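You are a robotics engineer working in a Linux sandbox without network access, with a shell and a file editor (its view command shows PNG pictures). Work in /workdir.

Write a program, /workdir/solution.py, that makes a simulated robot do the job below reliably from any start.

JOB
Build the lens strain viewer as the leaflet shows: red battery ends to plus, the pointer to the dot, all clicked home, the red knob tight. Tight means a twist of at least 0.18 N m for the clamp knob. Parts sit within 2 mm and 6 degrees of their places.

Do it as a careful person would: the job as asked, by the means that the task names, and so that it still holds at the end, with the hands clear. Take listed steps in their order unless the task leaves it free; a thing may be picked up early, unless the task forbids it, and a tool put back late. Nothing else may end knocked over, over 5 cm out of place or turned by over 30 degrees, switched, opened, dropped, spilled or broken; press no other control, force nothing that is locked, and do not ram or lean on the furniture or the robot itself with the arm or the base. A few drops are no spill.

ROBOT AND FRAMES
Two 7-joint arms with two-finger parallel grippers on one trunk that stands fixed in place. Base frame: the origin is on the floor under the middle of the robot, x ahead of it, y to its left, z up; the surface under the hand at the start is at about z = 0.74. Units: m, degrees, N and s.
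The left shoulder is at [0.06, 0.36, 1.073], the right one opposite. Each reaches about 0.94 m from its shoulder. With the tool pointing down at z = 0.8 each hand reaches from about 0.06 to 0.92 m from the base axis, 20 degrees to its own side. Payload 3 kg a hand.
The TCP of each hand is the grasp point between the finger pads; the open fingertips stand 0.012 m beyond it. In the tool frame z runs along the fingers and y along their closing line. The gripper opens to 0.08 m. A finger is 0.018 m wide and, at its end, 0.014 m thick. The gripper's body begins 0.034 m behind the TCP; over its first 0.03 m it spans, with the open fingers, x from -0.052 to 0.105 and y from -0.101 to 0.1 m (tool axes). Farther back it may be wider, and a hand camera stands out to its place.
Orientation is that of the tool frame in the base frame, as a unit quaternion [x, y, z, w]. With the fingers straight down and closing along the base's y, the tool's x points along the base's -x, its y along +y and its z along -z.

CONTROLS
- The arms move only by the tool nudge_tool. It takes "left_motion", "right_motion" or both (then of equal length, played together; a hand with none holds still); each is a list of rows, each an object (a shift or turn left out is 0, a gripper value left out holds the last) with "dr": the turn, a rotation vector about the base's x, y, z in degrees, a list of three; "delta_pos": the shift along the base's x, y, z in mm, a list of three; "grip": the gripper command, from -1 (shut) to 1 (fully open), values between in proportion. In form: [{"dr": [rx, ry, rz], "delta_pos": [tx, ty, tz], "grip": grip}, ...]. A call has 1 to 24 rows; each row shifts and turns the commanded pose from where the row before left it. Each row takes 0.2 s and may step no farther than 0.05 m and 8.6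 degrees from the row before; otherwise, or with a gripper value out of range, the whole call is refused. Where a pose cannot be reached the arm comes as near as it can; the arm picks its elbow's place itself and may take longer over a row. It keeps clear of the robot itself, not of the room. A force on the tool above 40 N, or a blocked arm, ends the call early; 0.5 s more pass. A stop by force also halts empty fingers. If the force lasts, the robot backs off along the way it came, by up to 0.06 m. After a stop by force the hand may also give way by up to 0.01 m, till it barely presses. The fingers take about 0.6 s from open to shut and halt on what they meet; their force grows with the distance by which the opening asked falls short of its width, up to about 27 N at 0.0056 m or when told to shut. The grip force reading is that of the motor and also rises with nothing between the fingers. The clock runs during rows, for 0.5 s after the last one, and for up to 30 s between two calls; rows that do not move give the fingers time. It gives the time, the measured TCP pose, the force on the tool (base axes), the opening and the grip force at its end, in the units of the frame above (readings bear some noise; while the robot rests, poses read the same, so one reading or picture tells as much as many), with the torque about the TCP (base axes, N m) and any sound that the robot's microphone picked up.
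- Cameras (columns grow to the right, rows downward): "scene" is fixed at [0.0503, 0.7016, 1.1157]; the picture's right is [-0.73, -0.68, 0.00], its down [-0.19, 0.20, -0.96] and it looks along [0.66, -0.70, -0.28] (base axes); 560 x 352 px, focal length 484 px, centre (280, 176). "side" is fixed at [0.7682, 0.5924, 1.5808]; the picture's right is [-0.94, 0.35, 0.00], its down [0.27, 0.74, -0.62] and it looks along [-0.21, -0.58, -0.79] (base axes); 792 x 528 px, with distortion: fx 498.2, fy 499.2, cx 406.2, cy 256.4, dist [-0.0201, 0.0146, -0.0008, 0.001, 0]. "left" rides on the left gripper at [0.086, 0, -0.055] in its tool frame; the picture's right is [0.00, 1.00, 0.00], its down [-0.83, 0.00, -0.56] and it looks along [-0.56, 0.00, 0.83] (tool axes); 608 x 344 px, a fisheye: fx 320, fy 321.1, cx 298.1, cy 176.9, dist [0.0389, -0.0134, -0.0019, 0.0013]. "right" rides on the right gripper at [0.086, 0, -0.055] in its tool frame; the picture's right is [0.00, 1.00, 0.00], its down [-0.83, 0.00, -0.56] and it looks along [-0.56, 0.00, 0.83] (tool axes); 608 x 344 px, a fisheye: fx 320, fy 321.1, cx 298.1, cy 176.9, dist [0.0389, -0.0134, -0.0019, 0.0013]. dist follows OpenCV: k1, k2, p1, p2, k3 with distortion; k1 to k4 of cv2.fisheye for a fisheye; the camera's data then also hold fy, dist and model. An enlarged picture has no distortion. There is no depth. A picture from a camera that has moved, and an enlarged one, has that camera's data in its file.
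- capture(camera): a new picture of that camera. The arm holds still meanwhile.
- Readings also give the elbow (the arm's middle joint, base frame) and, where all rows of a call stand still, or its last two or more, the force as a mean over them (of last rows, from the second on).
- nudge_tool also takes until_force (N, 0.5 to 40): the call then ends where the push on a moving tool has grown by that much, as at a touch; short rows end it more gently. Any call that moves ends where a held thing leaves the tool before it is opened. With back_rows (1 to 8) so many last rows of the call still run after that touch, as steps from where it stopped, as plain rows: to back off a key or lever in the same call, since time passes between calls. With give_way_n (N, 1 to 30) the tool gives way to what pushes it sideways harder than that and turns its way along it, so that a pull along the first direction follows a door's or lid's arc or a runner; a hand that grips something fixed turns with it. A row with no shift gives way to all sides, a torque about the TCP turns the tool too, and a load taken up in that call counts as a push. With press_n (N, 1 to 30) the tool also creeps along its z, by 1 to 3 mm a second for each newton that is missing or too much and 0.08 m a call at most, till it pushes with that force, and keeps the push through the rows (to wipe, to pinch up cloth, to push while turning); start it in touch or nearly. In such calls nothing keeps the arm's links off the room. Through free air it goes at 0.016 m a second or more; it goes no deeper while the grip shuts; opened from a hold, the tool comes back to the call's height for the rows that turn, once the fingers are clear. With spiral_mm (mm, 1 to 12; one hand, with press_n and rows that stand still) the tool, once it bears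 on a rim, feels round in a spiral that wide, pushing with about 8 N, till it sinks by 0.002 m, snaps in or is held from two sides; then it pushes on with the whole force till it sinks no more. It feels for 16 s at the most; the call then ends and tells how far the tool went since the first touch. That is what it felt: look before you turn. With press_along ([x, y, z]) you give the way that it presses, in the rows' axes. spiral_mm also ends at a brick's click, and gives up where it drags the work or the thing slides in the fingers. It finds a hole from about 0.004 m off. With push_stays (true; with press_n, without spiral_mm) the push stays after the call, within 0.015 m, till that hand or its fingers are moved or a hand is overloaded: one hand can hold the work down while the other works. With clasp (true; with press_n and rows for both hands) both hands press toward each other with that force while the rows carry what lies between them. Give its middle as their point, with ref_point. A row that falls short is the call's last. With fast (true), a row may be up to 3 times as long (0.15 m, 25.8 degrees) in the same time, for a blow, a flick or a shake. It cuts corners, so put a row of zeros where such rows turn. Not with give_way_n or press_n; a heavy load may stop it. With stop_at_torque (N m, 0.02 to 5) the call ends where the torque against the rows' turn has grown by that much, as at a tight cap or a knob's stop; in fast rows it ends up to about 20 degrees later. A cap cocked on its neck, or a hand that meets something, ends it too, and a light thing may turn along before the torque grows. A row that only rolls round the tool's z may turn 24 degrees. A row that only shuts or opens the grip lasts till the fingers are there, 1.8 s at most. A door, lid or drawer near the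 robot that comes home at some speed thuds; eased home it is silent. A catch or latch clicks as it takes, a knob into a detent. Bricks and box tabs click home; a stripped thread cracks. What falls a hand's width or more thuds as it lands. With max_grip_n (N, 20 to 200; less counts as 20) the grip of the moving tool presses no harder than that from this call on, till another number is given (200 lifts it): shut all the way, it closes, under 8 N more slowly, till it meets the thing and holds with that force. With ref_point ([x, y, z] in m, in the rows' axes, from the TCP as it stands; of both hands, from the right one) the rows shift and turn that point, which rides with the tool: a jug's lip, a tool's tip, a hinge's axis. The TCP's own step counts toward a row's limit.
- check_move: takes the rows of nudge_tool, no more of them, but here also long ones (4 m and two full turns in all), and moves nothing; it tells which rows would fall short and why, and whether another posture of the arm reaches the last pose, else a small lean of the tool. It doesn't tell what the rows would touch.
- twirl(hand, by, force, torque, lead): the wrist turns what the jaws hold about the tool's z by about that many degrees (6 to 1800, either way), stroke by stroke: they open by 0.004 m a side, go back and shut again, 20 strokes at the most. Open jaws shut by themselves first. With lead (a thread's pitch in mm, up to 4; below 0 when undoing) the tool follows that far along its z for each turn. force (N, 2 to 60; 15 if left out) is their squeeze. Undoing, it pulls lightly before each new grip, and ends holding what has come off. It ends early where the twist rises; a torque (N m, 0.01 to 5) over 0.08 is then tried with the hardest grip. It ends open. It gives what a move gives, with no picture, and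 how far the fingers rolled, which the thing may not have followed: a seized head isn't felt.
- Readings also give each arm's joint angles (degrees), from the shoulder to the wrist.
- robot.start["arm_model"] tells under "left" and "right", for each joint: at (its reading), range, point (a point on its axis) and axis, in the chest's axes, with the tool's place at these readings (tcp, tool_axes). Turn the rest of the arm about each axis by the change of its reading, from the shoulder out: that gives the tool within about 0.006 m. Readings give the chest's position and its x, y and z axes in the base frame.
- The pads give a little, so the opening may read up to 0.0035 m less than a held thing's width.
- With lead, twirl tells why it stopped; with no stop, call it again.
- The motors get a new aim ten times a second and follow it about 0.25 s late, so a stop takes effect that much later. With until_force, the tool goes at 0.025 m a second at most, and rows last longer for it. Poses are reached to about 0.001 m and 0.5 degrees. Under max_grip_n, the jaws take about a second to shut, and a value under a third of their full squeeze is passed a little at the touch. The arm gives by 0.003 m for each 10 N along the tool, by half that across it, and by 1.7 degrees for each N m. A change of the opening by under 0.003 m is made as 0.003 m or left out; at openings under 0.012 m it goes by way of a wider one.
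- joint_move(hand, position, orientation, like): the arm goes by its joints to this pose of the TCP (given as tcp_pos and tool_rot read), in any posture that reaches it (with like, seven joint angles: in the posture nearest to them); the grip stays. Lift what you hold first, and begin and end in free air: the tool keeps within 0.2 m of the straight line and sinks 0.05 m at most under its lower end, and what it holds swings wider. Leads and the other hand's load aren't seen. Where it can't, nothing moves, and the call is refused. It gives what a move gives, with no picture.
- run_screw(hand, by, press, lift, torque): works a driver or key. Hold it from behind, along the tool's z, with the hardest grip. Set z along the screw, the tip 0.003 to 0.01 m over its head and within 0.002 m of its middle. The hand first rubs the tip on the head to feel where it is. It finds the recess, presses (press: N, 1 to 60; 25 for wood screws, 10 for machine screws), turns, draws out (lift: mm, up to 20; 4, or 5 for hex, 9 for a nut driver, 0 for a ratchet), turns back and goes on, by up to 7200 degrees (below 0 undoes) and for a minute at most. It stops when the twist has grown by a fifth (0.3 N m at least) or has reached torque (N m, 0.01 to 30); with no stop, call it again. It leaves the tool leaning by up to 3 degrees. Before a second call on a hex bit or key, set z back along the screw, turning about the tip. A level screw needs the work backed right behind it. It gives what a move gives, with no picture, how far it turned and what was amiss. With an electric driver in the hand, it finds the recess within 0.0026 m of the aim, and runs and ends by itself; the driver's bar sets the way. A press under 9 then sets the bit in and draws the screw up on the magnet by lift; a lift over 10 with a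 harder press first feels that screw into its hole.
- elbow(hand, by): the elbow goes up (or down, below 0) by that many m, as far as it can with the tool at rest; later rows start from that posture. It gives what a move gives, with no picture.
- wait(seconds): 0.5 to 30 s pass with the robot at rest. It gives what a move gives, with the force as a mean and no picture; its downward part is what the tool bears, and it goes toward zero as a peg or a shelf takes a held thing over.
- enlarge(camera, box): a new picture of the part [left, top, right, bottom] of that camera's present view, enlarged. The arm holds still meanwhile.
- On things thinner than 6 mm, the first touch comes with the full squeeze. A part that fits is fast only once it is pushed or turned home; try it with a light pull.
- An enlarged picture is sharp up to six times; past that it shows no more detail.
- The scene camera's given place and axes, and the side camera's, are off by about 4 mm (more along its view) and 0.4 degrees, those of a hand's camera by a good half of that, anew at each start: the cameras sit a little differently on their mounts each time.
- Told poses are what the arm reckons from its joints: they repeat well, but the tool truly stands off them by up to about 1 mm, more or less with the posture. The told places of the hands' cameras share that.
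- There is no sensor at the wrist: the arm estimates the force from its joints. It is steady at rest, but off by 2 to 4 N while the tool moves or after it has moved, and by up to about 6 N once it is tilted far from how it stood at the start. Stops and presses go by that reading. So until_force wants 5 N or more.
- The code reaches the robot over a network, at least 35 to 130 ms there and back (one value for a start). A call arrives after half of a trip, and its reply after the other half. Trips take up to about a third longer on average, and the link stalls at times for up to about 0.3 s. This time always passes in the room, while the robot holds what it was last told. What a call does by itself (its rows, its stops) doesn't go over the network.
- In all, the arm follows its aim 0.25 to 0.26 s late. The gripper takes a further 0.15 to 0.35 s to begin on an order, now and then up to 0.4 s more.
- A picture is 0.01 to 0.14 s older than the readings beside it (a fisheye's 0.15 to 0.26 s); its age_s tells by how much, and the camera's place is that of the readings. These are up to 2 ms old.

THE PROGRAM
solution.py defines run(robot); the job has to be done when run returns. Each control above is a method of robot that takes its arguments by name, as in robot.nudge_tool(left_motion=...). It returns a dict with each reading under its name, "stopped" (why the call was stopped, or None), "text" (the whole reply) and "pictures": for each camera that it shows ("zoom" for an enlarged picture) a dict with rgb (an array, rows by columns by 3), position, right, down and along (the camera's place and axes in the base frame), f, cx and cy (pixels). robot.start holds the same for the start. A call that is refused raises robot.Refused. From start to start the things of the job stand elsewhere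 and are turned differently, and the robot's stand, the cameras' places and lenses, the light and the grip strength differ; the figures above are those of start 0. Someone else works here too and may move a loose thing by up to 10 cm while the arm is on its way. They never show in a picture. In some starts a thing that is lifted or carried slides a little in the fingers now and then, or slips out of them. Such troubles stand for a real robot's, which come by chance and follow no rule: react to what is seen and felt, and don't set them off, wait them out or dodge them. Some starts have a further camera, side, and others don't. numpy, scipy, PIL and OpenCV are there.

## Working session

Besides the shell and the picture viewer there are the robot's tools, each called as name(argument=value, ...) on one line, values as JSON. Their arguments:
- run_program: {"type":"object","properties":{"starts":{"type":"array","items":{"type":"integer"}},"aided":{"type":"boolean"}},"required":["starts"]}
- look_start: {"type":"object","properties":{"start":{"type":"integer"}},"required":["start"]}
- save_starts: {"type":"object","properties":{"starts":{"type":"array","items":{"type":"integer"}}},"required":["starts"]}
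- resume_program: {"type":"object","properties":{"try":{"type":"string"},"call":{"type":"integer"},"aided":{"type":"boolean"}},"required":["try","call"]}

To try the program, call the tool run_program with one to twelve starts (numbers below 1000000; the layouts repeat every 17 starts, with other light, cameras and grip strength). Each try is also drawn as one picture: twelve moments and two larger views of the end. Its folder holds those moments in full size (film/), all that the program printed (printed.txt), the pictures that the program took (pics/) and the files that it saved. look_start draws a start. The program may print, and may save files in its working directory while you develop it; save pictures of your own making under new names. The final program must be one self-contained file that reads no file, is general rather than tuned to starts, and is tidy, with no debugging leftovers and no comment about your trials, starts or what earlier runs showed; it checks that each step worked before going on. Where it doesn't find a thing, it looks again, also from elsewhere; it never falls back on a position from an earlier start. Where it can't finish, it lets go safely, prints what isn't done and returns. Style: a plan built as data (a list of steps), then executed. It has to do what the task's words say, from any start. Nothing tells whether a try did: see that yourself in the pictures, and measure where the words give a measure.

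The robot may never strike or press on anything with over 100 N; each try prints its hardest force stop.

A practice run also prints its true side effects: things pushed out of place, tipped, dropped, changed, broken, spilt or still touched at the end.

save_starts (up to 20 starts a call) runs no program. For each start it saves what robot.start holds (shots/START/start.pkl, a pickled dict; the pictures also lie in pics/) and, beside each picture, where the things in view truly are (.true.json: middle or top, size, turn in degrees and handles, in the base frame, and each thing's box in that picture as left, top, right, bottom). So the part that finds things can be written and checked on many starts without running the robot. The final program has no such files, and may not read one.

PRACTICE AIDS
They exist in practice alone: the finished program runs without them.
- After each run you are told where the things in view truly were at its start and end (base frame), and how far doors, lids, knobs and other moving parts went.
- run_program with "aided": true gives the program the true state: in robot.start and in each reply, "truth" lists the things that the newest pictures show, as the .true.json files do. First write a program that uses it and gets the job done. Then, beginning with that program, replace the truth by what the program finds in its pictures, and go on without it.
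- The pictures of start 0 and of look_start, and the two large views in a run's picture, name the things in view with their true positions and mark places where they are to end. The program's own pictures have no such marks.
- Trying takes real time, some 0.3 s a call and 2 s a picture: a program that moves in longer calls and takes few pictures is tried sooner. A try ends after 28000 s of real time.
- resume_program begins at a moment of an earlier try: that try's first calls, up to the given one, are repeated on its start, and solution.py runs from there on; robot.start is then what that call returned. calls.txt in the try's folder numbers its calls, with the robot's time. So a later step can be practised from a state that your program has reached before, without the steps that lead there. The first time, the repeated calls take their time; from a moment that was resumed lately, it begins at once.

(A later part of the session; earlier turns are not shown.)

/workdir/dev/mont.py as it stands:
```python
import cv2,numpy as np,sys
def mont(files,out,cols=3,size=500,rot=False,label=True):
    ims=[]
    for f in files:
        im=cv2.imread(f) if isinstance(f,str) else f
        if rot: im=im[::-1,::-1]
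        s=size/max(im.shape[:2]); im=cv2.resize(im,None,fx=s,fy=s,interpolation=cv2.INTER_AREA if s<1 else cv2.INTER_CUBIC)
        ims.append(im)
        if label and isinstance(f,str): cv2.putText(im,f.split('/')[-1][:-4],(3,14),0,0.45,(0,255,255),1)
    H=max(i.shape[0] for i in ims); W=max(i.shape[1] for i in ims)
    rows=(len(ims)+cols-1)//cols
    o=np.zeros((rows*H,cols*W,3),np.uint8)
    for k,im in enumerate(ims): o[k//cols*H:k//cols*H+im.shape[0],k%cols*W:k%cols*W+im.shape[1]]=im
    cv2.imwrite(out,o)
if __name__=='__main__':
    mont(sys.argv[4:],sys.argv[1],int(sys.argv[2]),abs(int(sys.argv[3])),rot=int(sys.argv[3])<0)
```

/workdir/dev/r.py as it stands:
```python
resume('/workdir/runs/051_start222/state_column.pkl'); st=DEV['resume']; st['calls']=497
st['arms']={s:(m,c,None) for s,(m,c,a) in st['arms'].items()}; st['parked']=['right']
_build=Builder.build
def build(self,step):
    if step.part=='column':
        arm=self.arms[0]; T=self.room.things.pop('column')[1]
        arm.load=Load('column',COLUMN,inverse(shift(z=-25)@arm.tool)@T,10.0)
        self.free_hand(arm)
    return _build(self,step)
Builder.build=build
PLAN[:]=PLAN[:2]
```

```bash
cd /workdir && cat src/b_models.py src/c_hand.py src/g_arm.py
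```

```text
# ---------------------------------------------------------------- what stands on the table

TABLE_HEIGHT = 740.0


def housing_shape():
    """The housing, with its origin in the middle of the top face."""
    body = Solid([(0, -38), (7, -38), (8.4, -34.7), (8.4, -1.3), (7.1, 0), (0, 0)], (60.6, 81.6), colour="white")
    socket = Solid([(0, 0), (19.1, 0), (19.1, 6.7), (18.1, 7.7), (0, 7.7)], at=shift(31), lines=(1,), colour="dark")
    shaft = block(2.25, 3, 0, 8.8, shift(33, -66), outline=False)
    clips = [block(10.3, half, -23, top, shift(-37, y), outline=False, colour="dark")
             for y, half, top in ((0, 3, -5), (-47.5, 3, -9), (-9.5, 3, -9), (9.5, 3, -9), (47.5, 3, -9))]
    marks = [mark(disc(2), 14, -66, 0), mark(bar(6.15, 6.15), 31, 68, -1.3), mark(bar(24.9, 54.2), -37, 0, -1.3)]
    for x, z in ((-3, 0), (-19.5, -22.9), (-54.5, -22.9)):
        marks += [mark(cross(4.5, 0.8), x, y, z) for y in (-45.15, 12.2)]
        marks += [mark(bar(0.8, 3.5), x, y, z) for y in (45.15, -12.2)]
    cuts = [block(25.2, 54.5, -23, 20, shift(-37)), block(6.4, 6.4, -20, 20, shift(31, 68))]
    return Shape([body, socket, shaft, *clips], cuts, marks, step=2.5)


def board_shape(fixtures):
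    """A parts board, with its origin in the middle of the top face."""
    blocks = [block(dx, dy, 0, top, shift(x, y)) for x, y, dx, dy, top in fixtures]
    return Shape([block(125, 125, -12, 0), *blocks], step=4)


HOUSING = housing_shape()
OVER_BAY = Shape([block(28, 59, 0, 4, shift(-37))], step=8)
CRADLES = [(-92.2 + x, y, dx, 2.9, top) for y in (-13.8, 24.1, 61.2, 99.1)
           for x, dx, top in ((-9.2, 1.8, 12.6), (0, 9, 4.4), (9.2, 1.8, 12.6))]
LEFT_BOARD = board_shape([(70, -80, 16, 16, 18), (76, 4.5, 26.5, 4, 7), (76, 89.2, 16, 4, 7), *CRADLES])
RIGHT_BOARD = board_shape([(-85, 85, 10, 14, 8), (74.7, 82.5, 2.4, 2.4, 8)])
LEAFLET = Shape([block(3, 214, -3, 300, shift(2) @ turn(Y, 27), colour="any"),
                 block(60, 205, 0, 130, shift(134), colour="any")], step=8)


# ---------------------------------------------------------------- the parts, with z up as they sit when built in

def lathe(colour, *profile, **more):
    return Solid(profile, colour=colour, **more)


def pane(radius, low, high):
    """A glass or a filter, in which any colour may show."""
    return lathe("any", (0, low), (radius, low), (radius, high), (0, high), outline=False)


BATTERY = Shape([lathe("blue", (0, -25.25), (6.75, -25.25), (7.25, -24.75), (7.25, 10.5), (0, 10.5), lines=(3,)),
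                 lathe("red", (0, 10.5), (7.25, 10.5), (7.25, 23), (6.75, 23.5), (0, 23.5)),
                 lathe(None, (0, 23.5), (2.3, 23.5), (2.3, 25.25), (0, 25.25), outline=False)], step=1)
COVER = Shape([block(59, 28, 3.3, 6.3, round_by=3, colour="dark"),
               Solid([(0, 0), (0.3, 0), (1.8, 1.5), (1.8, 3.3), (0, 3.3)], (52.7, 23.1), colour="dark"),
               block(17.3, 4.1, 6.3, 17.3, round_by=1.5, colour="dark")], step=2)
DIMMER = Shape([lathe("dark", (0, 0), (11.2, 0), (12, 0.8), (12, 15), (11, 16), (0, 16))], step=1)
LAMP = Shape([lathe("green", (0, 0), (12.5, 0), (13, 0.5), (13, 11.9), (11.7, 13.2), (0, 13.2)),
              lathe("yellow", (0, 13.2), (7, 13.2), (6.2, 14.5), (0, 14.5), lines=(1,))], step=1)
PIN_AXIS, PIN_RADIUS = np.array([(0, 6, z) for z in np.arange(-6.5, 0, 0.5)]), 1.4  # one of the lamp's two pins
CUP = Shape([lathe("white", (0, 24), (19.7, 24), (19.7, 1.2), (20.9, 0), (23, 0), (23, 26.6), (21.6, 28), (0, 28))],
            step=1.3)
TEAL = Shape([lathe("teal", (0, 7.5), (18, 7.5), (19, 9), (23.6, 9), (23.6, 1), (24.6, 0), (27.5, 0), (27.5, 12.5),
                    (18.8, 12.5), (18.8, 10.8), (0, 10.8), lines=(2, 9)), pane(18.8, 9, 10.8)], step=1.5)
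COLUMN = Shape([block(6, 6, 0, 15.7, colour="white"), block(8, 8, 15.7, 90.6, colour="white"),
                block(12, 12, 90.6, 96.2, colour="white"), block(5, 5, 96.2, 119, colour="white"),
                lathe(None, (0, 119), (2.85, 119), (2.85, 134), (1.9, 135), (0, 135))], step=1.5)
ARM = Shape([lathe("dark", (21.5, 5), (21.5, 0), (27.8, 0), (27.8, 10.2), (21.5, 10.2), (21.5, 5), at=shift(68)),
             block(13.5, 12.6, 0, 23.6, round_by=4.7, colour="dark"),
             block(18, 12.5, 0, 10.2, shift(26), colour="dark")],
            [block(5.3, 5.3, -5, 30)], [mark(bar(5.3, 5.3), 0, 0, 23.6)], step=2)
CLAMP = Shape([lathe("red", (3.3, 5), (3.3, 0), (8.8, 0), (8.8, 5.1), (13.7, 5.1), (13.7, 15.2), (3.3, 15.2), (3.3, 5),
                     lines=(1, 6))], step=1)
YELLOW = Shape([lathe("yellow", (0, 2.8), (17.9, 2.8), (17.9, 0), (19.5, 0), (21.1, 1.6), (21.1, 8), (26, 8), (26, 19),
                      (19, 19), (17.9, 17.9), (17.9, 6), (0, 6)), pane(17.9, 2.8, 6)], step=1.5)
EYEPIECE = Shape([lathe("dark", (0, 11), (13.9, 11), (13.9, 0), (16.3, 0), (17.4, 1.1), (17.4, 7), (21, 7), (21, 18.6),
                        (24, 28), (21, 28), (17, 18.8), (14, 18.8), (14, 16), (0, 16), lines=(1, 12)),
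                  pane(13.9, 11, 16)], step=1.3)


# ---------------------------------------------------------------- the hand, in its tool frame

LENS = frame((86, 0, -55), (-0.5624, 0, 0.8269), Y)
FINGER = Shape([block(9, 7.25, -6, 12, shift(y=7.25), round_by=1),
                block(10, 4, -11, 11, shift(0, 16, -14) @ turn(X, 30)),
                block(11, 7.5, -35, -22, shift(y=18.5))])
PALM = Shape([block(20, 104, -158, -34, round_by=5),
              block(13, 18, -82, -43, shift(-40)),
              block(13, 15, -25, 1, LENS @ turn(Z, 90)),
              block(32, 6, -6, 6, shift(52, 0, -82) @ turn(Y, -22)),
              Solid([(0, -290), (46, -290), (46, -105), (0, -105)])], step=4)


def fingers(tool, gap):
    return [(FINGER, tool @ turn(Z, a) @ shift(y=gap / 2)) for a in (0, 180)]


def finger_points(gap):
    one = FINGER.points + gap / 2 * Y
    return np.r_[one, one * (1, -1, 1)]


def upright(place, yaw=0.0, pitch=0.0):
    """A tool pose with the fingers down; a pitch above 0 raises the camera's side."""
    return shift(*place) @ turn(Z, yaw) @ turn(Y, 180 + pitch)


def looking_at(point, distance, yaw, pitch):
    """The tool pose that puts a point on the camera's axis."""
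    return upright(point - apply(upright((0, 0, 0), yaw, pitch) @ LENS, (0, 0, distance)), yaw, pitch)


# ---------------------------------------------------------------- an arm

class Trouble(Exception):
    """A move or a step did not go as planned."""


class Lost(Trouble):
    """A trouble against which another attempt won't help."""


STILL = {"delta_pos": [0, 0, 0]}
# A held part, its pose in the tool frame and its width between the fingers.
Load = namedtuple("Load", "name shape T width")


class Chain:
    """The joints of one arm. Its postures keep the elbow near its highest."""
    READINESS = np.array([1, 1, 0.05, 1, 0.5, 1, 1])

    def __init__(self, model, chest):
        self.at = np.array(model["at"])
        self.low, self.high = np.array(model["range"]).T
        self.low[3] = 22
        self.points = apply(chest, np.array(model["point"]) * 1000)
        self.axes = unit(model["axis"]) @ chest[:3, :3].T
        x, _, z = model["tool_axes"]
        self.tool = chest @ frame(np.array(model["tcp"]) * 1000, z, np.array(x))

    def forward(self, joints):
        """The tool's pose, and a point on the axis and the axis of each joint."""
        turns = Rotation.from_rotvec(self.axes * np.radians(joints - self.at)[:, None]).as_matrix()
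        T, points, axes = np.eye(4), np.empty((7, 3)), np.empty((7, 3))
        for k, (p, R) in enumerate(zip(self.points, turns)):
            points[k], axes[k] = T[:3, :3] @ p + T[:3, 3], T[:3, :3] @ self.axes[k]
            T = T @ pose(p - R @ p, R)
        return T @ self.tool, points, axes

    def guess(self, goal):
        joints = np.array([0, 20, 0, 105, 0, 60, 0.0])
        joints[0] = heading(goal[:3, 3] - self.points[0]) * np.sign(self.axes[0, 2])
        joints[6] = wrap(heading(goal[:3, 1]) - heading(self.forward(joints)[0][:3, 1])) * np.sign(self.axes[6, 2])
        return joints

    def solve(self, goal, slack=6, near=None):
        """The joint angles for a tool pose, or None where a joint would have less than that slack."""
        joints = self.guess(goal) if near is None else np.array(near)
        for _ in range(40):
            T, points, axes = self.forward(joints)
            miss = np.r_[(goal[:3, 3] - T[:3, 3]) / 300, cv2.Rodrigues(goal[:3, :3] @ T[:3, :3].T)[0].ravel()]
            if np.abs(miss).max() < 0.003:
                middle = (self.low + self.high) / 2
                joints = wrap(joints - middle) + middle
                return joints if self.slack(joints) > slack else None
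            J = np.c_[np.cross(axes, T[:3, 3] - points) / 300, axes].T
            step = np.degrees(self.READINESS * (np.linalg.solve(J * self.READINESS @ J.T + 1e-3 * np.eye(6), miss) @ J))
            joints += step * min(1, 20 / np.abs(step).max())
        return None

    def slack(self, joints):
        return np.minimum(joints - self.low, self.high - joints).min()

    def links(self, joints):
        """Centres and radii of balls that cover the elbow, the forearm and the wrist."""
        tool, points, axes = self.forward(joints)
        elbow = [points[3] + 65 * axes[3], points[3] - 65 * axes[3]]
        forearm = np.linspace(points[3], points[4], 6)
        wrist = [points[5] + 70 * axes[5], points[5] - 55 * axes[5], apply(tool, (0, 0, -210))]
        return np.r_[elbow, forearm, wrist], np.r_[np.full(8, 68), 58, 58, 58]


class Arm:
    """One arm with its gripper and camera.

    `aim` follows the pose that the arm was last told to hold, `mount` is how far the camera sits off its told place,
    and `idle` is the force that the arm read before its last touch.
    """

    def __init__(self, link, side):
        self.link, self.side = link, side
        self.out = 1 if side == "left" else -1
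        start = link.robot.start
        chest = pose(np.array(start["chest position"]) * 1000, np.array(start["chest axes"]).T)
        self.chain = Chain(start["arm_model"][side], chest)
        self.lens = start["pictures"][side]
        self.mount, self.cast = np.eye(4), None
        self.aim, self.idle = self.tool, np.zeros(3)
        self.load = None

    def reading(self, name):
        return np.array(self.link.reading[f"{self.side}_{name}"], float)

    @property
    def tool(self):
        return pose(self.reading("tcp_pos") * 1000, Rotation.from_quat(self.reading("tool_rot")).as_matrix())

    @property
    def joints(self):
        return self.reading("joint angles")

    @property
    def gap(self):
        return float(self.reading("finger_gap")) * 1000

    @property
    def slipped(self):
        """Whether the fingers have closed much further since they took their part."""
        return self.load is not None and self.gap < 0.6 * self.load.width

    def nudge(self, rows, **options):
        """Plays rows; gives the reason of an early end, or None."""
        for first in range(0, len(rows), 24):
            self.link.call("nudge_tool", **{f"{self.side}_motion": rows[first:first + 24]}, **options)
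            if self.link.reading["stopped"]:
                self.aim = self.tool
                return self.link.reading["stopped"]
        return None

    def rows_through(self, poses, step):
        rows, here = [], self.aim
        for goal in poses:
            move = np.r_[goal[:3, 3] - here[:3, 3], untwist(goal @ inverse(here))[3:]]
            count = int(np.ceil(max(np.linalg.norm(move[:3]) / step, np.linalg.norm(move[3:]) / 8, 1e-6)))
            rows += [{"delta_pos": list(move[:3] / count), "dr": list(move[3:] / count)}] * count
            here = goal
        return rows

    def follow(self, poses, step=40, **options):
        """Moves through the poses; gives the reason of an early end, or None."""
        rows = self.rows_through(poses, step)
        self.aim = poses[-1]
        return self.nudge(rows, **options)

    def move(self, poses, step=40, **options):
        """Moves through free air and makes sure of the arrival."""
        for _ in range(3):
            stop = self.follow(poses, step, **options)
            if stop:
                raise Trouble(f"the {self.side} arm was stopped: {stop}")
            distance, turned = apart(self.tool, poses[-1])
            if distance < 2.5 and turned < 1.5:
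                return
            self.aim, poses = self.tool, poses[-1:]
            if distance > 25 or turned > 8:
                break
        raise Trouble(f"the {self.side} arm fell short of its pose")

    def swing(self, joints, goal):
        """Goes by the joints to a pose in free air, in that posture; where this is refused, the same way by rows."""
        try:
            self.link.call("joint_move", hand=self.side, position=list(goal[:3, 3] / 1000), like=list(joints),
                           orientation=list(Rotation.from_matrix(goal[:3, :3]).as_quat()))
        except Trouble:
            way = [self.chain.forward(each)[0] for each in np.linspace(self.joints, joints, 7)[1:-1]]
            return self.move([*way, goal], 25)
        self.aim = goal
        if self.link.reading["stopped"] or apart(self.tool, goal)[0] > 10:
            self.aim = self.tool
            raise Trouble(f"the {self.side} arm was stopped: {self.link.reading['stopped']}")

    def slide(self, by, step=10, **options):
        return self.follow([shift(*by) @ self.aim], step, **options)

    def trim(self, goal, within=0.3, free=None, tries=5):
        """Works off what the arm misses of a pose close by, but for a miss along `free`."""
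        for attempt in range(tries):
            miss = goal[:3, 3] - self.tool[:3, 3]
            spin = untwist(goal @ inverse(self.tool))[3:]
            across = miss if free is None else miss - free * (miss @ free)
            if np.linalg.norm(across) < within and np.linalg.norm(miss) < 1.2 and np.linalg.norm(spin) < 0.5:
                return
            gain = 1.0 if attempt == 0 and np.linalg.norm(miss) > 1.5 else 0.7
            axes = twist(np.r_[0, 0, 0, gain * spin])[:3, :3] @ self.aim[:3, :3]
            self.follow([pose(self.aim[:3, 3] + gain * miss, axes)], 5)

    def rest(self, rows=2):
        self.nudge([STILL] * rows)

    def feel(self, by, force=7, step=2):
        """Slides till the push grows by that force; tells whether it did."""
        self.idle = self.reading("force")
        stop = self.slide(by, step, until_force=force)
        if self.slipped:
            raise Trouble(f"the {self.load.name} slipped from its grip")
        return stop is not None

    def press(self, enough):
        """Pushes down ever harder, till that is enough or the push is 31 N; tells whether it was enough.

        Under load the arm gives outward about its shoulder, which would jam the part, so it is steered against that.
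        """
        if enough():
            return True
        self.rest(2)
        start = self.tool[:3, 3]
        out = (start - self.chain.points[0]) * (1, 1, 0)
        way = -Z - out * (self.chain.points[0, 2] - start[2]) / (out @ out)
        for _ in range(16):
            force = self.reading("force")
            if enough() or np.linalg.norm(force) > 31:
                break
            aside = 0.7 * (start - self.tool[:3, 3] + 0.25 * (force - self.idle)) * (1, 1, 0)
            rows = self.rows_through([shift(*2 * way + aside) @ self.aim], 1.2)
            self.aim = shift(*2 * way + aside) @ self.aim
            if self.nudge(rows + [STILL] * 2):
                break
        self.follow([pose(self.tool[:3, 3], self.aim[:3, :3])], 3)
        return enough()

    def twirl(self, by, torque):
        """Turns a knob along its thread; gives the degrees rolled, and whether the twist rose to that torque."""
        reply = self.link.call("twirl", hand=self.side, by=by, force=15, torque=torque,
                               lead=THREAD_PITCH if by > 0 else -THREAD_PITCH)
        self.aim = self.tool
        return abs(reply["fingers rolled"]), "torque asked" in str(reply["stopped"])

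    def open_to(self, gap):
        """Moves the fingers; once more if they were halted by a stop. Tells whether they got their way."""
        return any(self.nudge([{"grip": float(np.clip(gap / 40 - 1, -1, 1))}]) is None for _ in range(2))

    def look(self, point, radius):
        """An enlarged picture of what lies within the radius of a point."""
        lens = self.lens
        p = apply(inverse(self.tool @ LENS @ self.mount), point)
        off = np.arctan2(np.hypot(p[0], p[1]), p[2])
        bent = off * (1 + sum(k * off ** (2 * i + 2) for i, k in enumerate(lens["dist"])))
        middle = np.array([lens["cx"], lens["cy"]]) + lens["f"] * bent * unit(p[:2])
        size = np.array(lens["rgb"].shape[1::-1], float)
        middle = np.clip(middle, 12, size - 12)
        half = np.minimum(max(45, lens["f"] * np.arctan(radius / np.linalg.norm(p))), np.minimum(middle, size - middle))
        box = [float(v) for v in np.r_[middle - half, middle + half].round(2)]
        picture = self.link.robot.enlarge(camera=self.side, box=box)["pictures"]["zoom"]
        view = View(picture)
        view.tool = pose(self.tool[:3, 3], (view.T @ inverse(LENS))[:3, :3])
        view.T = view.tool @ LENS @ self.mount
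        if self.cast is None:
            self.cast = table_tint(view.rgb)
        view.hand, view.cast = fingers(view.tool, self.gap), self.cast
        return view


class Link:
    """The robot, its newest readings and the number of clicks that it has heard."""

    def __init__(self, robot):
        self.robot, self.reading, self.clicks = robot, robot.start, 0

    def call(self, name, **arguments):
        try:
            self.reading = getattr(self.robot, name)(**arguments)
        except self.robot.Refused as refusal:
            raise Trouble(f"{name} was refused: {refusal}") from None
        self.clicks += any(word in str(self.reading.get("heard")) for word in ("snap", "click"))
        return self.reading
```

```bash
cd /workdir && cat dev/hooks.py dev/lib.py dev/cal.py; ls runs | tail -20; cat runs/076_start286/printed.txt; sed -n 660,720p runs/076_start286/calls.txt | cut -c1-170; df -h . | tail -1
```

```text
# ---- dev hooks (not in the final program)
import pickle, os, time, sys
np.set_printoptions(precision=1,suppress=True,linewidth=220)
DEV=dict(calls=0,looks=0,tag='',b=None,start=None,resume=None,t0=time.time())
NM={'battery':'battery','cover':'battery cover','dimmer knob':'dimmer knob','lamp':'lamp module','diffuser cup':'diffuser cup','teal ring':'teal filter ring','column':'square column','filter arm':'filter arm','clamp knob':'clamp knob','yellow ring':'yellow filter ring','eyepiece':'eyepiece'}
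_LOGF=open('log.txt','w')
def LOG(*a): print('[%d %.0f]'%(DEV['calls'],DEV['b'].link.reading['clock'] if DEV['b'] else 0),*a,file=_LOGF,flush=True)
_print=print
def print(*a,**k):
    _print(*a,**k)
    if 'file' not in k: LOG('##',*a)
def vs_truth(name,T):
    kind=kind_of(name); c=apply(T,kind.shape.middle-[0,0,3.9*(kind.shape is LAMP)]); L=[t for t in DEV['b'].link.reading.get('truth') or [] if t['name']==NM[kind.name]]
    s='at %s tilt %.0f yaw %.0f'%(c.round(),angle(T[:3,2],Z),heading(T[:3,0]))
    if not L: return s
    t=min(L,key=lambda t:np.linalg.norm(np.array(t['centre'])*1000-c)); return s+' | err %s true tilt %s yaw %.0f'%((c-np.array(t['centre'])*1000).round(1),t['tilt'],t['yaw'])
_look=Arm.look
def _logged_look(self,point,radius):
    v=_look(self,point,radius); DEV['calls']+=1; b=DEV['b']
    e=dict(tag=DEV['tag']+':'+sys._getframe(1).f_code.co_name,side=self.side,T=v.T,tool=v.tool,gap=self.gap,f=v.f,centre=v.centre,mount=self.mount,point=np.array(point),radius=radius,call=DEV['calls'],cast=v.cast,
           clock=self.link.reading['clock'],truth=self.link.reading.get('truth'),joints=self.joints,load=self.load and (self.load.name,self.load.T),things={n:T for n,(s,T) in b.room.things.items()},area=b.room.area)
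    with open('log.pkl','ab') as f: pickle.dump(e,f)
    v.index=DEV['looks']; DEV['looks']+=1
    return v
Arm.look=_logged_look
_call=Link.call
def _logged_call(self,name,**k):
    try: r=_call(self,name,**k)
    finally: DEV['calls']+=1
    odd=[l for l in r['text'].split('\n') if 'leant' in l or l.startswith('heard') or (l.startswith('stopped') and 'as much as was asked' not in l)]
    if odd or name=='twirl' or 'spiral_mm' in k: LOG('    !',name,[l for l in r['text'].split('\n') if not l.startswith(('left','right','chest','clock','truth','stops so'))],*([np.array(r[k['hand']+'_tcp_pos'])*1000,r[k['hand']+'_moment']] if name=='twirl' else []))
    return r
Link.call=_logged_call
_fit=fit
def fit(shape,start,views,*a,**k):
    m=_fit(shape,start,views,*a,**k); f=sys._getframe(1); who=f.f_code.co_name
    if who=='<genexpr>': who=f.f_back.f_code.co_name
    if who in('pick','sight_support','fit_housing'):
        LOG('    fit',who,'#'+','.join(str(v.index) for v in views),'%.2f'%m.share,np.r_[apply(m.T,shape.middle)-apply(start,shape.middle),untwist(m.T@inverse(start))[3:]])
    return m
_fit_about=fit_about
def fit_about(shape,start,views,*a,**k):
    m=_fit_about(shape,start,views,*a,**k); who=sys._getframe(1).f_code.co_name
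    if who in('sight_support','fit_housing'): LOG('    fit',who,'#'+','.join(str(v.index) for v in views),'%.2f'%m.share,np.r_[apply(m.T,shape.middle)-apply(start,shape.middle),untwist(m.T@inverse(start))[3:]])
    return m
_likeliest=likeliest
def likeliest(views,kind,starts,*a,**k):
    m=_likeliest(views,kind,starts,*a,**k); c=kind.shape.middle
    LOG('    fit',sys._getframe(1).f_code.co_name,'#'+','.join(str(v.index) for v in views),'%.2f'%m.share,np.r_[apply(m.T,c)-apply(starts[0],c),untwist(m.T@inverse(starts[0]))[3:]])
    return m
def wrapm(cls,name,after=None,before=None):
    f=getattr(cls,name)
    def g(self,*a,**k):
        if before: before(self,*a,**k)
        t=time.process_time(); r=f(self,*a,**k)
        if after: after(self,r,time.process_time()-t,*a,**k)
        return r
    setattr(cls,name,g)
def _init(self,r,t,robot):
    DEV['b']=self
    if DEV['resume']:
        st=DEV['resume']; SHP={'housing':HOUSING,'left board':LEFT_BOARD,'right board':RIGHT_BOARD,'leaflet':LEAFLET}
        self.room.things={n:(SHP.get(n) or kind_of(n).shape,T) for n,T in st['things'].items()}; self.room.area=st['area']; self.room.built=list(st['built']); DEV['calls']=st['calls']
        for a in self.arms:
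            a.mount,a.cast,a.aim=st['arms'][a.side]; a.aim=a.tool if a.aim is None else a.aim; self.calibrated.add(a)
            if a.side in st['parked']: self.parked.add(a)
def _pre_init(self,robot):
    if DEV['resume']:
        for k in('arm_model','pictures'): robot.start[k]=DEV['resume']['start'][k]
    DEV['start']=dict(robot.start)
wrapm(Builder,'__init__',_init,_pre_init)
def _save(self,step):
    DEV['tag']=step.part; LOG('=====',step.part,'real %.0f'%(time.time()-DEV['t0']))
    pickle.dump(dict(things={n:T for n,(s,T) in self.room.things.items()},area=self.room.area,built=self.room.built,calls=DEV['calls'],parked=[a.side for a in self.parked],
        arms={a.side:(a.mount,a.cast,a.aim) for a in self.arms},start=DEV['start']),open('state_%s.pkl'%step.part.replace(' ','_'),'wb'))
wrapm(Builder,'fetch',before=_save)
wrapm(Scout,'calibrate',lambda s,r,t,arm,v:LOG('  calibrate',arm.side,r,untwist(arm.mount),untwist(s.room.place('housing'))))
wrapm(Scout,'spot',lambda s,r,t,name,v,h,*a:LOG('  spot',name,h,'#%d..'%v[0].index,'%.0fs'%t,'rating %.2f'%r,vs_truth(name,s.room.place(name)) if name in s.room.things else 'MISSING'))
wrapm(Scout,'inspect',lambda s,r,t,name:LOG('  inspect',name,r and '#'+','.join(str(v.index) for v in r),'%.0fs'%t,vs_truth(name,s.room.place(name)) if r else 'MISSING'))
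wrapm(Builder,'choose',lambda s,r,t,step,m:LOG('  choose',type(r[0]).__name__,r[0].arm.side,'%.0fs price %.0f play %.0f tilt %.0f>%.0f'%(t,r[1].price,r[1].opening-r[1].width,angle((s.room.place(r[0].name)@r[1].grip)[:3,2],-Z),angle((r[1].goal@r[1].grip)[:3,2],-Z)),'goal',r[1].goal[:3,3].round(),'tilt %.0f'%angle(r[1].goal[:3,2],Z)))
wrapm(Builder,'pick',lambda s,r,t,e,h,v:LOG('  picked gap %.1f/%.1f'%(e.arm.gap,h.width)))
wrapm(Builder,'lower',lambda s,r,t,arm,step,goal,feeling:LOG('  lower',r,'height %.1f'%s.height(arm,goal),'off',((arm.tool@arm.load.T)[:2,3]-goal[:2,3]),arm.reading('force')))
_press=Arm.press
def _logged_press(self,enough):
    F=[]; z=self.tool[:3,3]
    def e(): F.append(self.reading('force')); return enough()
    r=_press(self,e); F=np.array(F); LOG('  push',r,'steps %d'%(len(F)-2),'moved',self.tool[:3,3]-z,'max',F[np.abs(F).argmax(0),range(3)]); return r
Arm.press=_logged_press
wrapm(Builder,'confirm',lambda s,r,t,arm,step,goal:LOG('  confirmed',vs_truth(step.part,s.room.place(step.part))))
def resume(path):
    """dev/r.py calls this; then resume_program at the call number that the state holds"""
    DEV['resume']=st=pickle.load(open(path,'rb')); PLAN[:]=[s for s in PLAN if s.part not in st['built']]
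def resume_at(run,part,view,calls):
    """as resume, with the things of a logged view"""
    resume('/workdir/runs/%s/state_%s.pkl'%(run,part)); st=DEV['resume']; f=open('/workdir/runs/%s/log.pkl'%run,'rb')
    for _ in range(view+1): e=pickle.load(f)
    st['things']=e['things']; st['calls']=calls
    st['arms']={s:(m,c,None if s==e['side'] else a) for s,(m,c,a) in st['arms'].items()}
import glob,pickle,sys
sys.path.insert(0,'/workdir/dev')
from mont import mont
from tools import ortho
for _f in sorted(glob.glob('/workdir/src/[a-y]_*.py')):
    exec(compile(open(_f).read(),_f,'exec'))
np.set_printoptions(precision=2,suppress=True,linewidth=200)
def overlay(view,items,zoom=1,others=(),gain=1.3):
    im=(255*(view.rgb[:,:,::-1]/255.)**(1/gain)).astype(np.uint8)
    im=cv2.resize(im,None,fx=zoom,fy=zoom,interpolation=cv2.INTER_CUBIC)
    for shape,T in items:
        p,w=visible_edges(view,shape,T,others)
        for u in (view.project(apply(T,p))+0.5)*zoom-0.5: cv2.circle(im,tuple(np.round(u*16).astype(int)),12,(255,0,255),-1,cv2.LINE_AA,4)
    return im
def rect(view,T,ur,vr,res,grid=10,gain=1.3):
    pic=dict(rgb=view.rgb,position=view.eye/1000,right=view.T[:3,0],down=view.T[:3,1],along=view.T[:3,2],f=view.f,cx=view.centre[0]+.5,cy=view.centre[1]+.5)
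    return ortho(pic,T[:3,3]/1000,T[:3,0],T[:3,1],np.array(ur)/1000,np.array(vr)/1000,res/1000,grid/1000,gain)
def load(run):
    run=glob.glob('/workdir/runs/%s*'%run)[0] if not run.startswith('/') else run
    E=[]
    with open(run+'/log.pkl','rb') as f:
        while True:
            try: E.append(pickle.load(f))
            except EOFError: break
    pics=sorted(glob.glob(run+'/pics/*_zoom.png'),key=lambda p:int(p.split('/')[-1].split('_')[0]))[-len(E):]
    V=[]
    for i,(e,p) in enumerate(zip(E,pics)):
        v=View.__new__(View); v.__dict__.update(e); v.rgb=np.ascontiguousarray(cv2.imread(p)[:,:,::-1]); v.blurred={}; v.maps=None; v.hand=fingers(v.tool,v.gap); v.file=p; v.index=i
        V.append(v)
    for v in V:
        if getattr(v,'cast',None) is None: v.cast=table_tint([u for u in V if u.side==v.side][0].rgb)
    return V

import json
def truths(s):
    """all things of layout s (start positions), name -> list of dicts"""
    out={}
    def add(t):
        L=out.setdefault(t['name'],[])
        if all(np.linalg.norm(np.subtract(t['centre'],u['centre']))>0.005 for u in L): L.append(t)
    for f in glob.glob(f'/workdir/shots/{s%17}/pics/*.true.json'):
        j=json.load(open(f))
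        for t in (j if isinstance(j,list) else j['things']): add(t)
    return out
def tpose(t,shape):
    """pose from a truth entry, for upright things"""
    c=np.array(t['centre'])*1000; n=t['name']
    if shape is BATTERY: return frame(c,turn(Z,t['yaw'])[:3,0],Z)
    if shape is HOUSING: return shift(c[0],c[1],778)
    if 'board' in n: return shift(c[0],c[1],752)@turn(Z,t['yaw']+90)
    if 'leaflet' in n: return shift(c[0],c[1],740)@turn(Z,t['yaw']+90)@shift(-96.5)
    return shift(*c)@turn(Z,t['yaw'])@shift(*-shape.middle)@shift(z=3.9*(shape is LAMP))
SH={'battery':BATTERY,'battery cover':COVER,'dimmer knob':DIMMER,'lamp module':LAMP,'diffuser cup':CUP,'teal filter ring':TEAL,'square column':COLUMN,'filter arm':ARM,'clamp knob':CLAMP,'yellow filter ring':YELLOW,'eyepiece':EYEPIECE,
'viewer housing':HOUSING,'left strain viewer parts board':LEFT_BOARD,'right strain viewer parts board':RIGHT_BOARD,'strain viewer leaflet':LEAFLET}
def edgepic(v,shape,T,others=(),size=500,width=.5):
    im=(255*(v.rgb[:,:,::-1]/255.)**(1/1.4)).astype(np.uint8); p,w=visible_edges(v,shape,T,others); px,ac,wt=match_edges(v,T,p,w,max(width,.8)); u=v.project(apply(T,p))
    miss=((u-px)*ac).sum(1)/v.scale(apply(T,p))
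    for a,m,k in zip(u,miss,wt): cv2.circle(im,tuple(np.round(a*16).astype(int)),24,(255,0,0) if k<.3 else (0,255,0) if abs(m)<.25 else (0,0,255),-1,cv2.LINE_AA,4)
    return cv2.resize(im,(size,size),interpolation=cv2.INTER_AREA)
def sheet(ims,cols,name='a'):
    ims=ims+[ims[0]*0]*(-len(ims)%cols); cv2.imwrite('/workdir/pics/%s.png'%name,np.vstack([np.hstack(ims[i:i+cols]) for i in range(0,len(ims),cols)]))
SHP={'housing':HOUSING,'left board':LEFT_BOARD,'right board':RIGHT_BOARD,'leaflet':LEAFLET}
def offline(run,part,things=None):
    """a Builder without a robot, from a saved state"""
    st=pickle.load(open(glob.glob('/workdir/runs/%s*/state_%s.pkl'%(run,part.replace(' ','_')))[0],'rb'))
    class R: start=st['start']
    b=Builder(R); b.room.things={n:(SHP.get(n) or kind_of(n).shape,T) for n,T in (things or st['things']).items()}; b.room.area=st['area']; b.room.built=list(st['built'])
    return b
STEP={s.part:s for s in PLAN}
def put(b,v,load=None):
    """puts the offline builder's arm where it was at a view"""
    arm=b.arms[v.side=='right']; r=b.link.reading=dict(b.link.reading); arm.aim=v.tool
    r[v.side+'_joint angles']=v.joints; r[v.side+'_finger_gap']=v.gap/1000; r[v.side+'_tcp_pos']=v.tool[:3,3]/1000; r[v.side+'_tool_rot']=Rotation.from_matrix(v.tool[:3,:3]).as_quat()
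    return arm
def plain(run,numbers,arm,gap=0):
    """views of a run without hooks"""
    V=[]
    for n in numbers:
        f=glob.glob('/workdir/runs/%s*/pics/%03d_zoom.png'%(run,n))[0]; j=json.load(open(f[:-3]+'json')); j['rgb']=np.ascontiguousarray(cv2.imread(f)[:,:,::-1])
        v=View(j); v.tool=v.T@inverse(LENS); v.T=v.T@arm.mount; v.hand,v.cast,v.index=fingers(v.tool,gap),arm.cast,n; V.append(v)
    return V
def restore(b,run,part):
    st=pickle.load(open(glob.glob('/workdir/runs/%s*/state_%s.pkl'%(run,part.replace(' ','_')))[0],'rb'))
    for a in b.arms: a.mount,a.cast,_=st['arms'][a.side]
def zooms(run):
    return sorted(int(f.split('/')[-1].split('_')[0]) for f in glob.glob('/workdir/runs/%s*/pics/*_zoom.png'%run))
def replayer(run,start,first=0):
    """a Builder whose looks are served from a clean run's pictures, in order; its moves do nothing"""
    class R: pass
    R.start=pickle.load(open('/workdir/shots/%d/start.pkl'%start,'rb')); b=Builder(R); b.queue=[n for n in zooms(run) if n>=first]; b.seen=[]
    b.go=lambda arm,goal:None
    for arm in b.arms:
        def look(point,radius,arm=arm):
            v=plain(run,[b.queue.pop(0)],arm,80)[0]
            if arm.cast is None: arm.cast=table_tint(v.rgb)
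            v.cast=arm.cast; v.side=arm.side; b.seen.append(v); return v
        arm.look=look
    return b
def run(robot):
    b=Builder(robot); b.survey()
    pickle.dump({a.side:(a.mount,a.cast) for a in b.arms},open('mounts.pkl','wb'))
066_start273
067_start273
068_start273
070_start273
071_start273
072_start274
073_start274
074_start274
075_start276
075_start277
075_start278
075_start279
075_start280
075_start281
076_start282
076_start283
076_start284
076_start285
076_start286
076_start287
battery 1: built in
battery 2: built in
cover: built in
dimmer knob: built in
lamp: built in
diffuser cup: built in
teal ring: built in
column: built in
filter arm: built in
clamp knob: built in
yellow ring: built in
eyepiece: the right arm was stopped: stopped (right hand): the held thing left the tool; the commanded pose is now the measured one
eyepiece: the right arm was stopped: stopped (right hand): the held thing left the tool; the commanded pose is now the measured one
eyepiece: the eyepiece is nowhere in sight
Not done: eyepiece
660 1091.2 s nudge_tool
661 1092.0 s nudge_tool
662 1094.6 s nudge_tool
663 1096.5 s nudge_tool
664 1097.4 s nudge_tool
665 1099.4 s nudge_tool
666 1100.4 s nudge_tool
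667 1102.0 s joint_move
668 1102.8 s nudge_tool
669 1104.7 s nudge_tool
670 1106.5 s joint_move
671 1107.2 s nudge_tool
672 1107.3 s enlarge
673 1111.1 s joint_move
674 1111.9 s nudge_tool
675 1112.0 s enlarge
676 1115.4 s joint_move
677 1116.2 s nudge_tool
678 1116.3 s enlarge
679 1123.9 s joint_move
680 1125.4 s nudge_tool
681 1125.5 s enlarge
682 1127.7 s joint_move
683 1128.5 s nudge_tool
684 1128.5 s enlarge
685 1131.9 s nudge_tool
686 1133.0 s nudge_tool
687 1134.6 s joint_move
688 1136.3 s joint_move
689 1138.7 s nudge_tool
690 1139.5 s nudge_tool
691 1139.5 s enlarge
692 1142.2 s nudge_tool
693 1143.9 s nudge_tool
694 1144.9 s nudge_tool
695 1146.8 s nudge_tool
696 1147.9 s nudge_tool
697 1148.6 s joint_move
698 1149.3 s nudge_tool
699 1151.3 s nudge_tool
700 1152.8 s joint_move
701 1153.6 s nudge_tool
702 1153.7 s enlarge
703 1156.4 s joint_move
704 1157.1 s nudge_tool
705 1157.2 s enlarge
706 1160.0 s joint_move
707 1160.8 s nudge_tool
708 1160.8 s enlarge
709 1166.2 s joint_move
710 1167.0 s nudge_tool
711 1169.5 s joint_move
712 1171.0 s nudge_tool
713 1171.1 s enlarge
714 1182.0 s joint_move
715 1182.7 s nudge_tool
716 1182.8 s enlarge
717 1185.5 s joint_move
718 1186.3 s nudge_tool
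719 1186.4 s enlarge
720 1189.6 s joint_move
/dev/vda        252G  4.4G   77G   6% /
```

```bash
cd /workdir; grep -h '"eyepiece", EYEPIECE' dev/old/*.py dev/old/*/e_kinds.py | sort | uniq -c
```

```text
run 075 (solution_075; 276-281): 6/6 ok, no stops; 280 cover+yellow slips, 277 cover regripped, 281 battery not where seen. next 076 = 282-287
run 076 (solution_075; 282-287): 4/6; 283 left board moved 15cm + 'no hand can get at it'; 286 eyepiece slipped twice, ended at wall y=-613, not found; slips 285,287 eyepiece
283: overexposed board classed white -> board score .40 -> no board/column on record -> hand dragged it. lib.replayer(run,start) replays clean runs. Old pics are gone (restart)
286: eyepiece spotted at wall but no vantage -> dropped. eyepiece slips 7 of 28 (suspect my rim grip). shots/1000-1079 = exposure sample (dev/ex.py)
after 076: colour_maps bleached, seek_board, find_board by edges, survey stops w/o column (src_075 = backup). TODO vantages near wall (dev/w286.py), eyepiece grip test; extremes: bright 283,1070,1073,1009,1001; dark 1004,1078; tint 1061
     18     Kind("eyepiece", EYEPIECE, ANY_WAY, grasps(48, 3, {27.5: 0}) + grasps(44, 6, {14: 20}),
```

```bash
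cd /workdir && grep -H -E "left the tool|slipped" runs/*/printed.txt | sed -e 's/: the .*left the tool.*/ LEFT/' -e 's/printed.txt://' | awk '{print}' | cut -c1-90
```

```text
runs/030_start36/battery 1 LEFT
runs/030_start36/cover LEFT
runs/030_start48/battery 1 LEFT
runs/033_start53/battery 1 LEFT
runs/035_start68/yellow ring LEFT
runs/035_start77/battery 1 LEFT
runs/036_start88/battery 2 LEFT
runs/036_start90/battery 1: the battery 1 slipped out of the fingers
runs/036_start90/filter arm LEFT
runs/037_start112/filter arm LEFT
runs/037_start112/filter arm LEFT
runs/037_start115/battery 1: the battery 1 slipped out of the fingers
runs/040_start201/filter arm LEFT
runs/046_start145/filter arm LEFT
runs/046_start145/yellow ring LEFT
runs/047_start141/battery 2 LEFT
runs/047_start144/filter arm LEFT
runs/047_start144/while freeing the left hand: the filter arm slipped out of the fingers
runs/047_start144/yellow ring LEFT
runs/048_start214/battery 2 LEFT
runs/048_start216/battery 2 LEFT
runs/049_start222/column: the column slipped out of the fingers
runs/053_start224/battery 2 LEFT
runs/053_start229/cover LEFT
runs/053_start229/cover LEFT
runs/056_start88/battery 2 LEFT
runs/057_start231/battery 1 LEFT
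runs/057_start231/battery 1: the battery 1 slipped from its grip
runs/057_start231/battery 2 LEFT
runs/057_start235/dimmer knob LEFT
runs/058_start238/battery 1 LEFT
runs/058_start240/eyepiece LEFT
runs/060_start249/eyepiece LEFT
runs/061_start252/yellow ring LEFT
runs/061_start253/filter arm LEFT
runs/062_start260/eyepiece LEFT
runs/063_start260/battery 1 LEFT
runs/063_start260/cover: the cover slipped from its grip
runs/063_start260/filter arm LEFT
runs/064_start269/dimmer knob LEFT
runs/075_start280/cover LEFT
runs/075_start280/yellow ring LEFT
runs/076_start285/eyepiece LEFT
runs/076_start286/eyepiece LEFT
runs/076_start286/eyepiece LEFT
runs/076_start287/eyepiece LEFT
```

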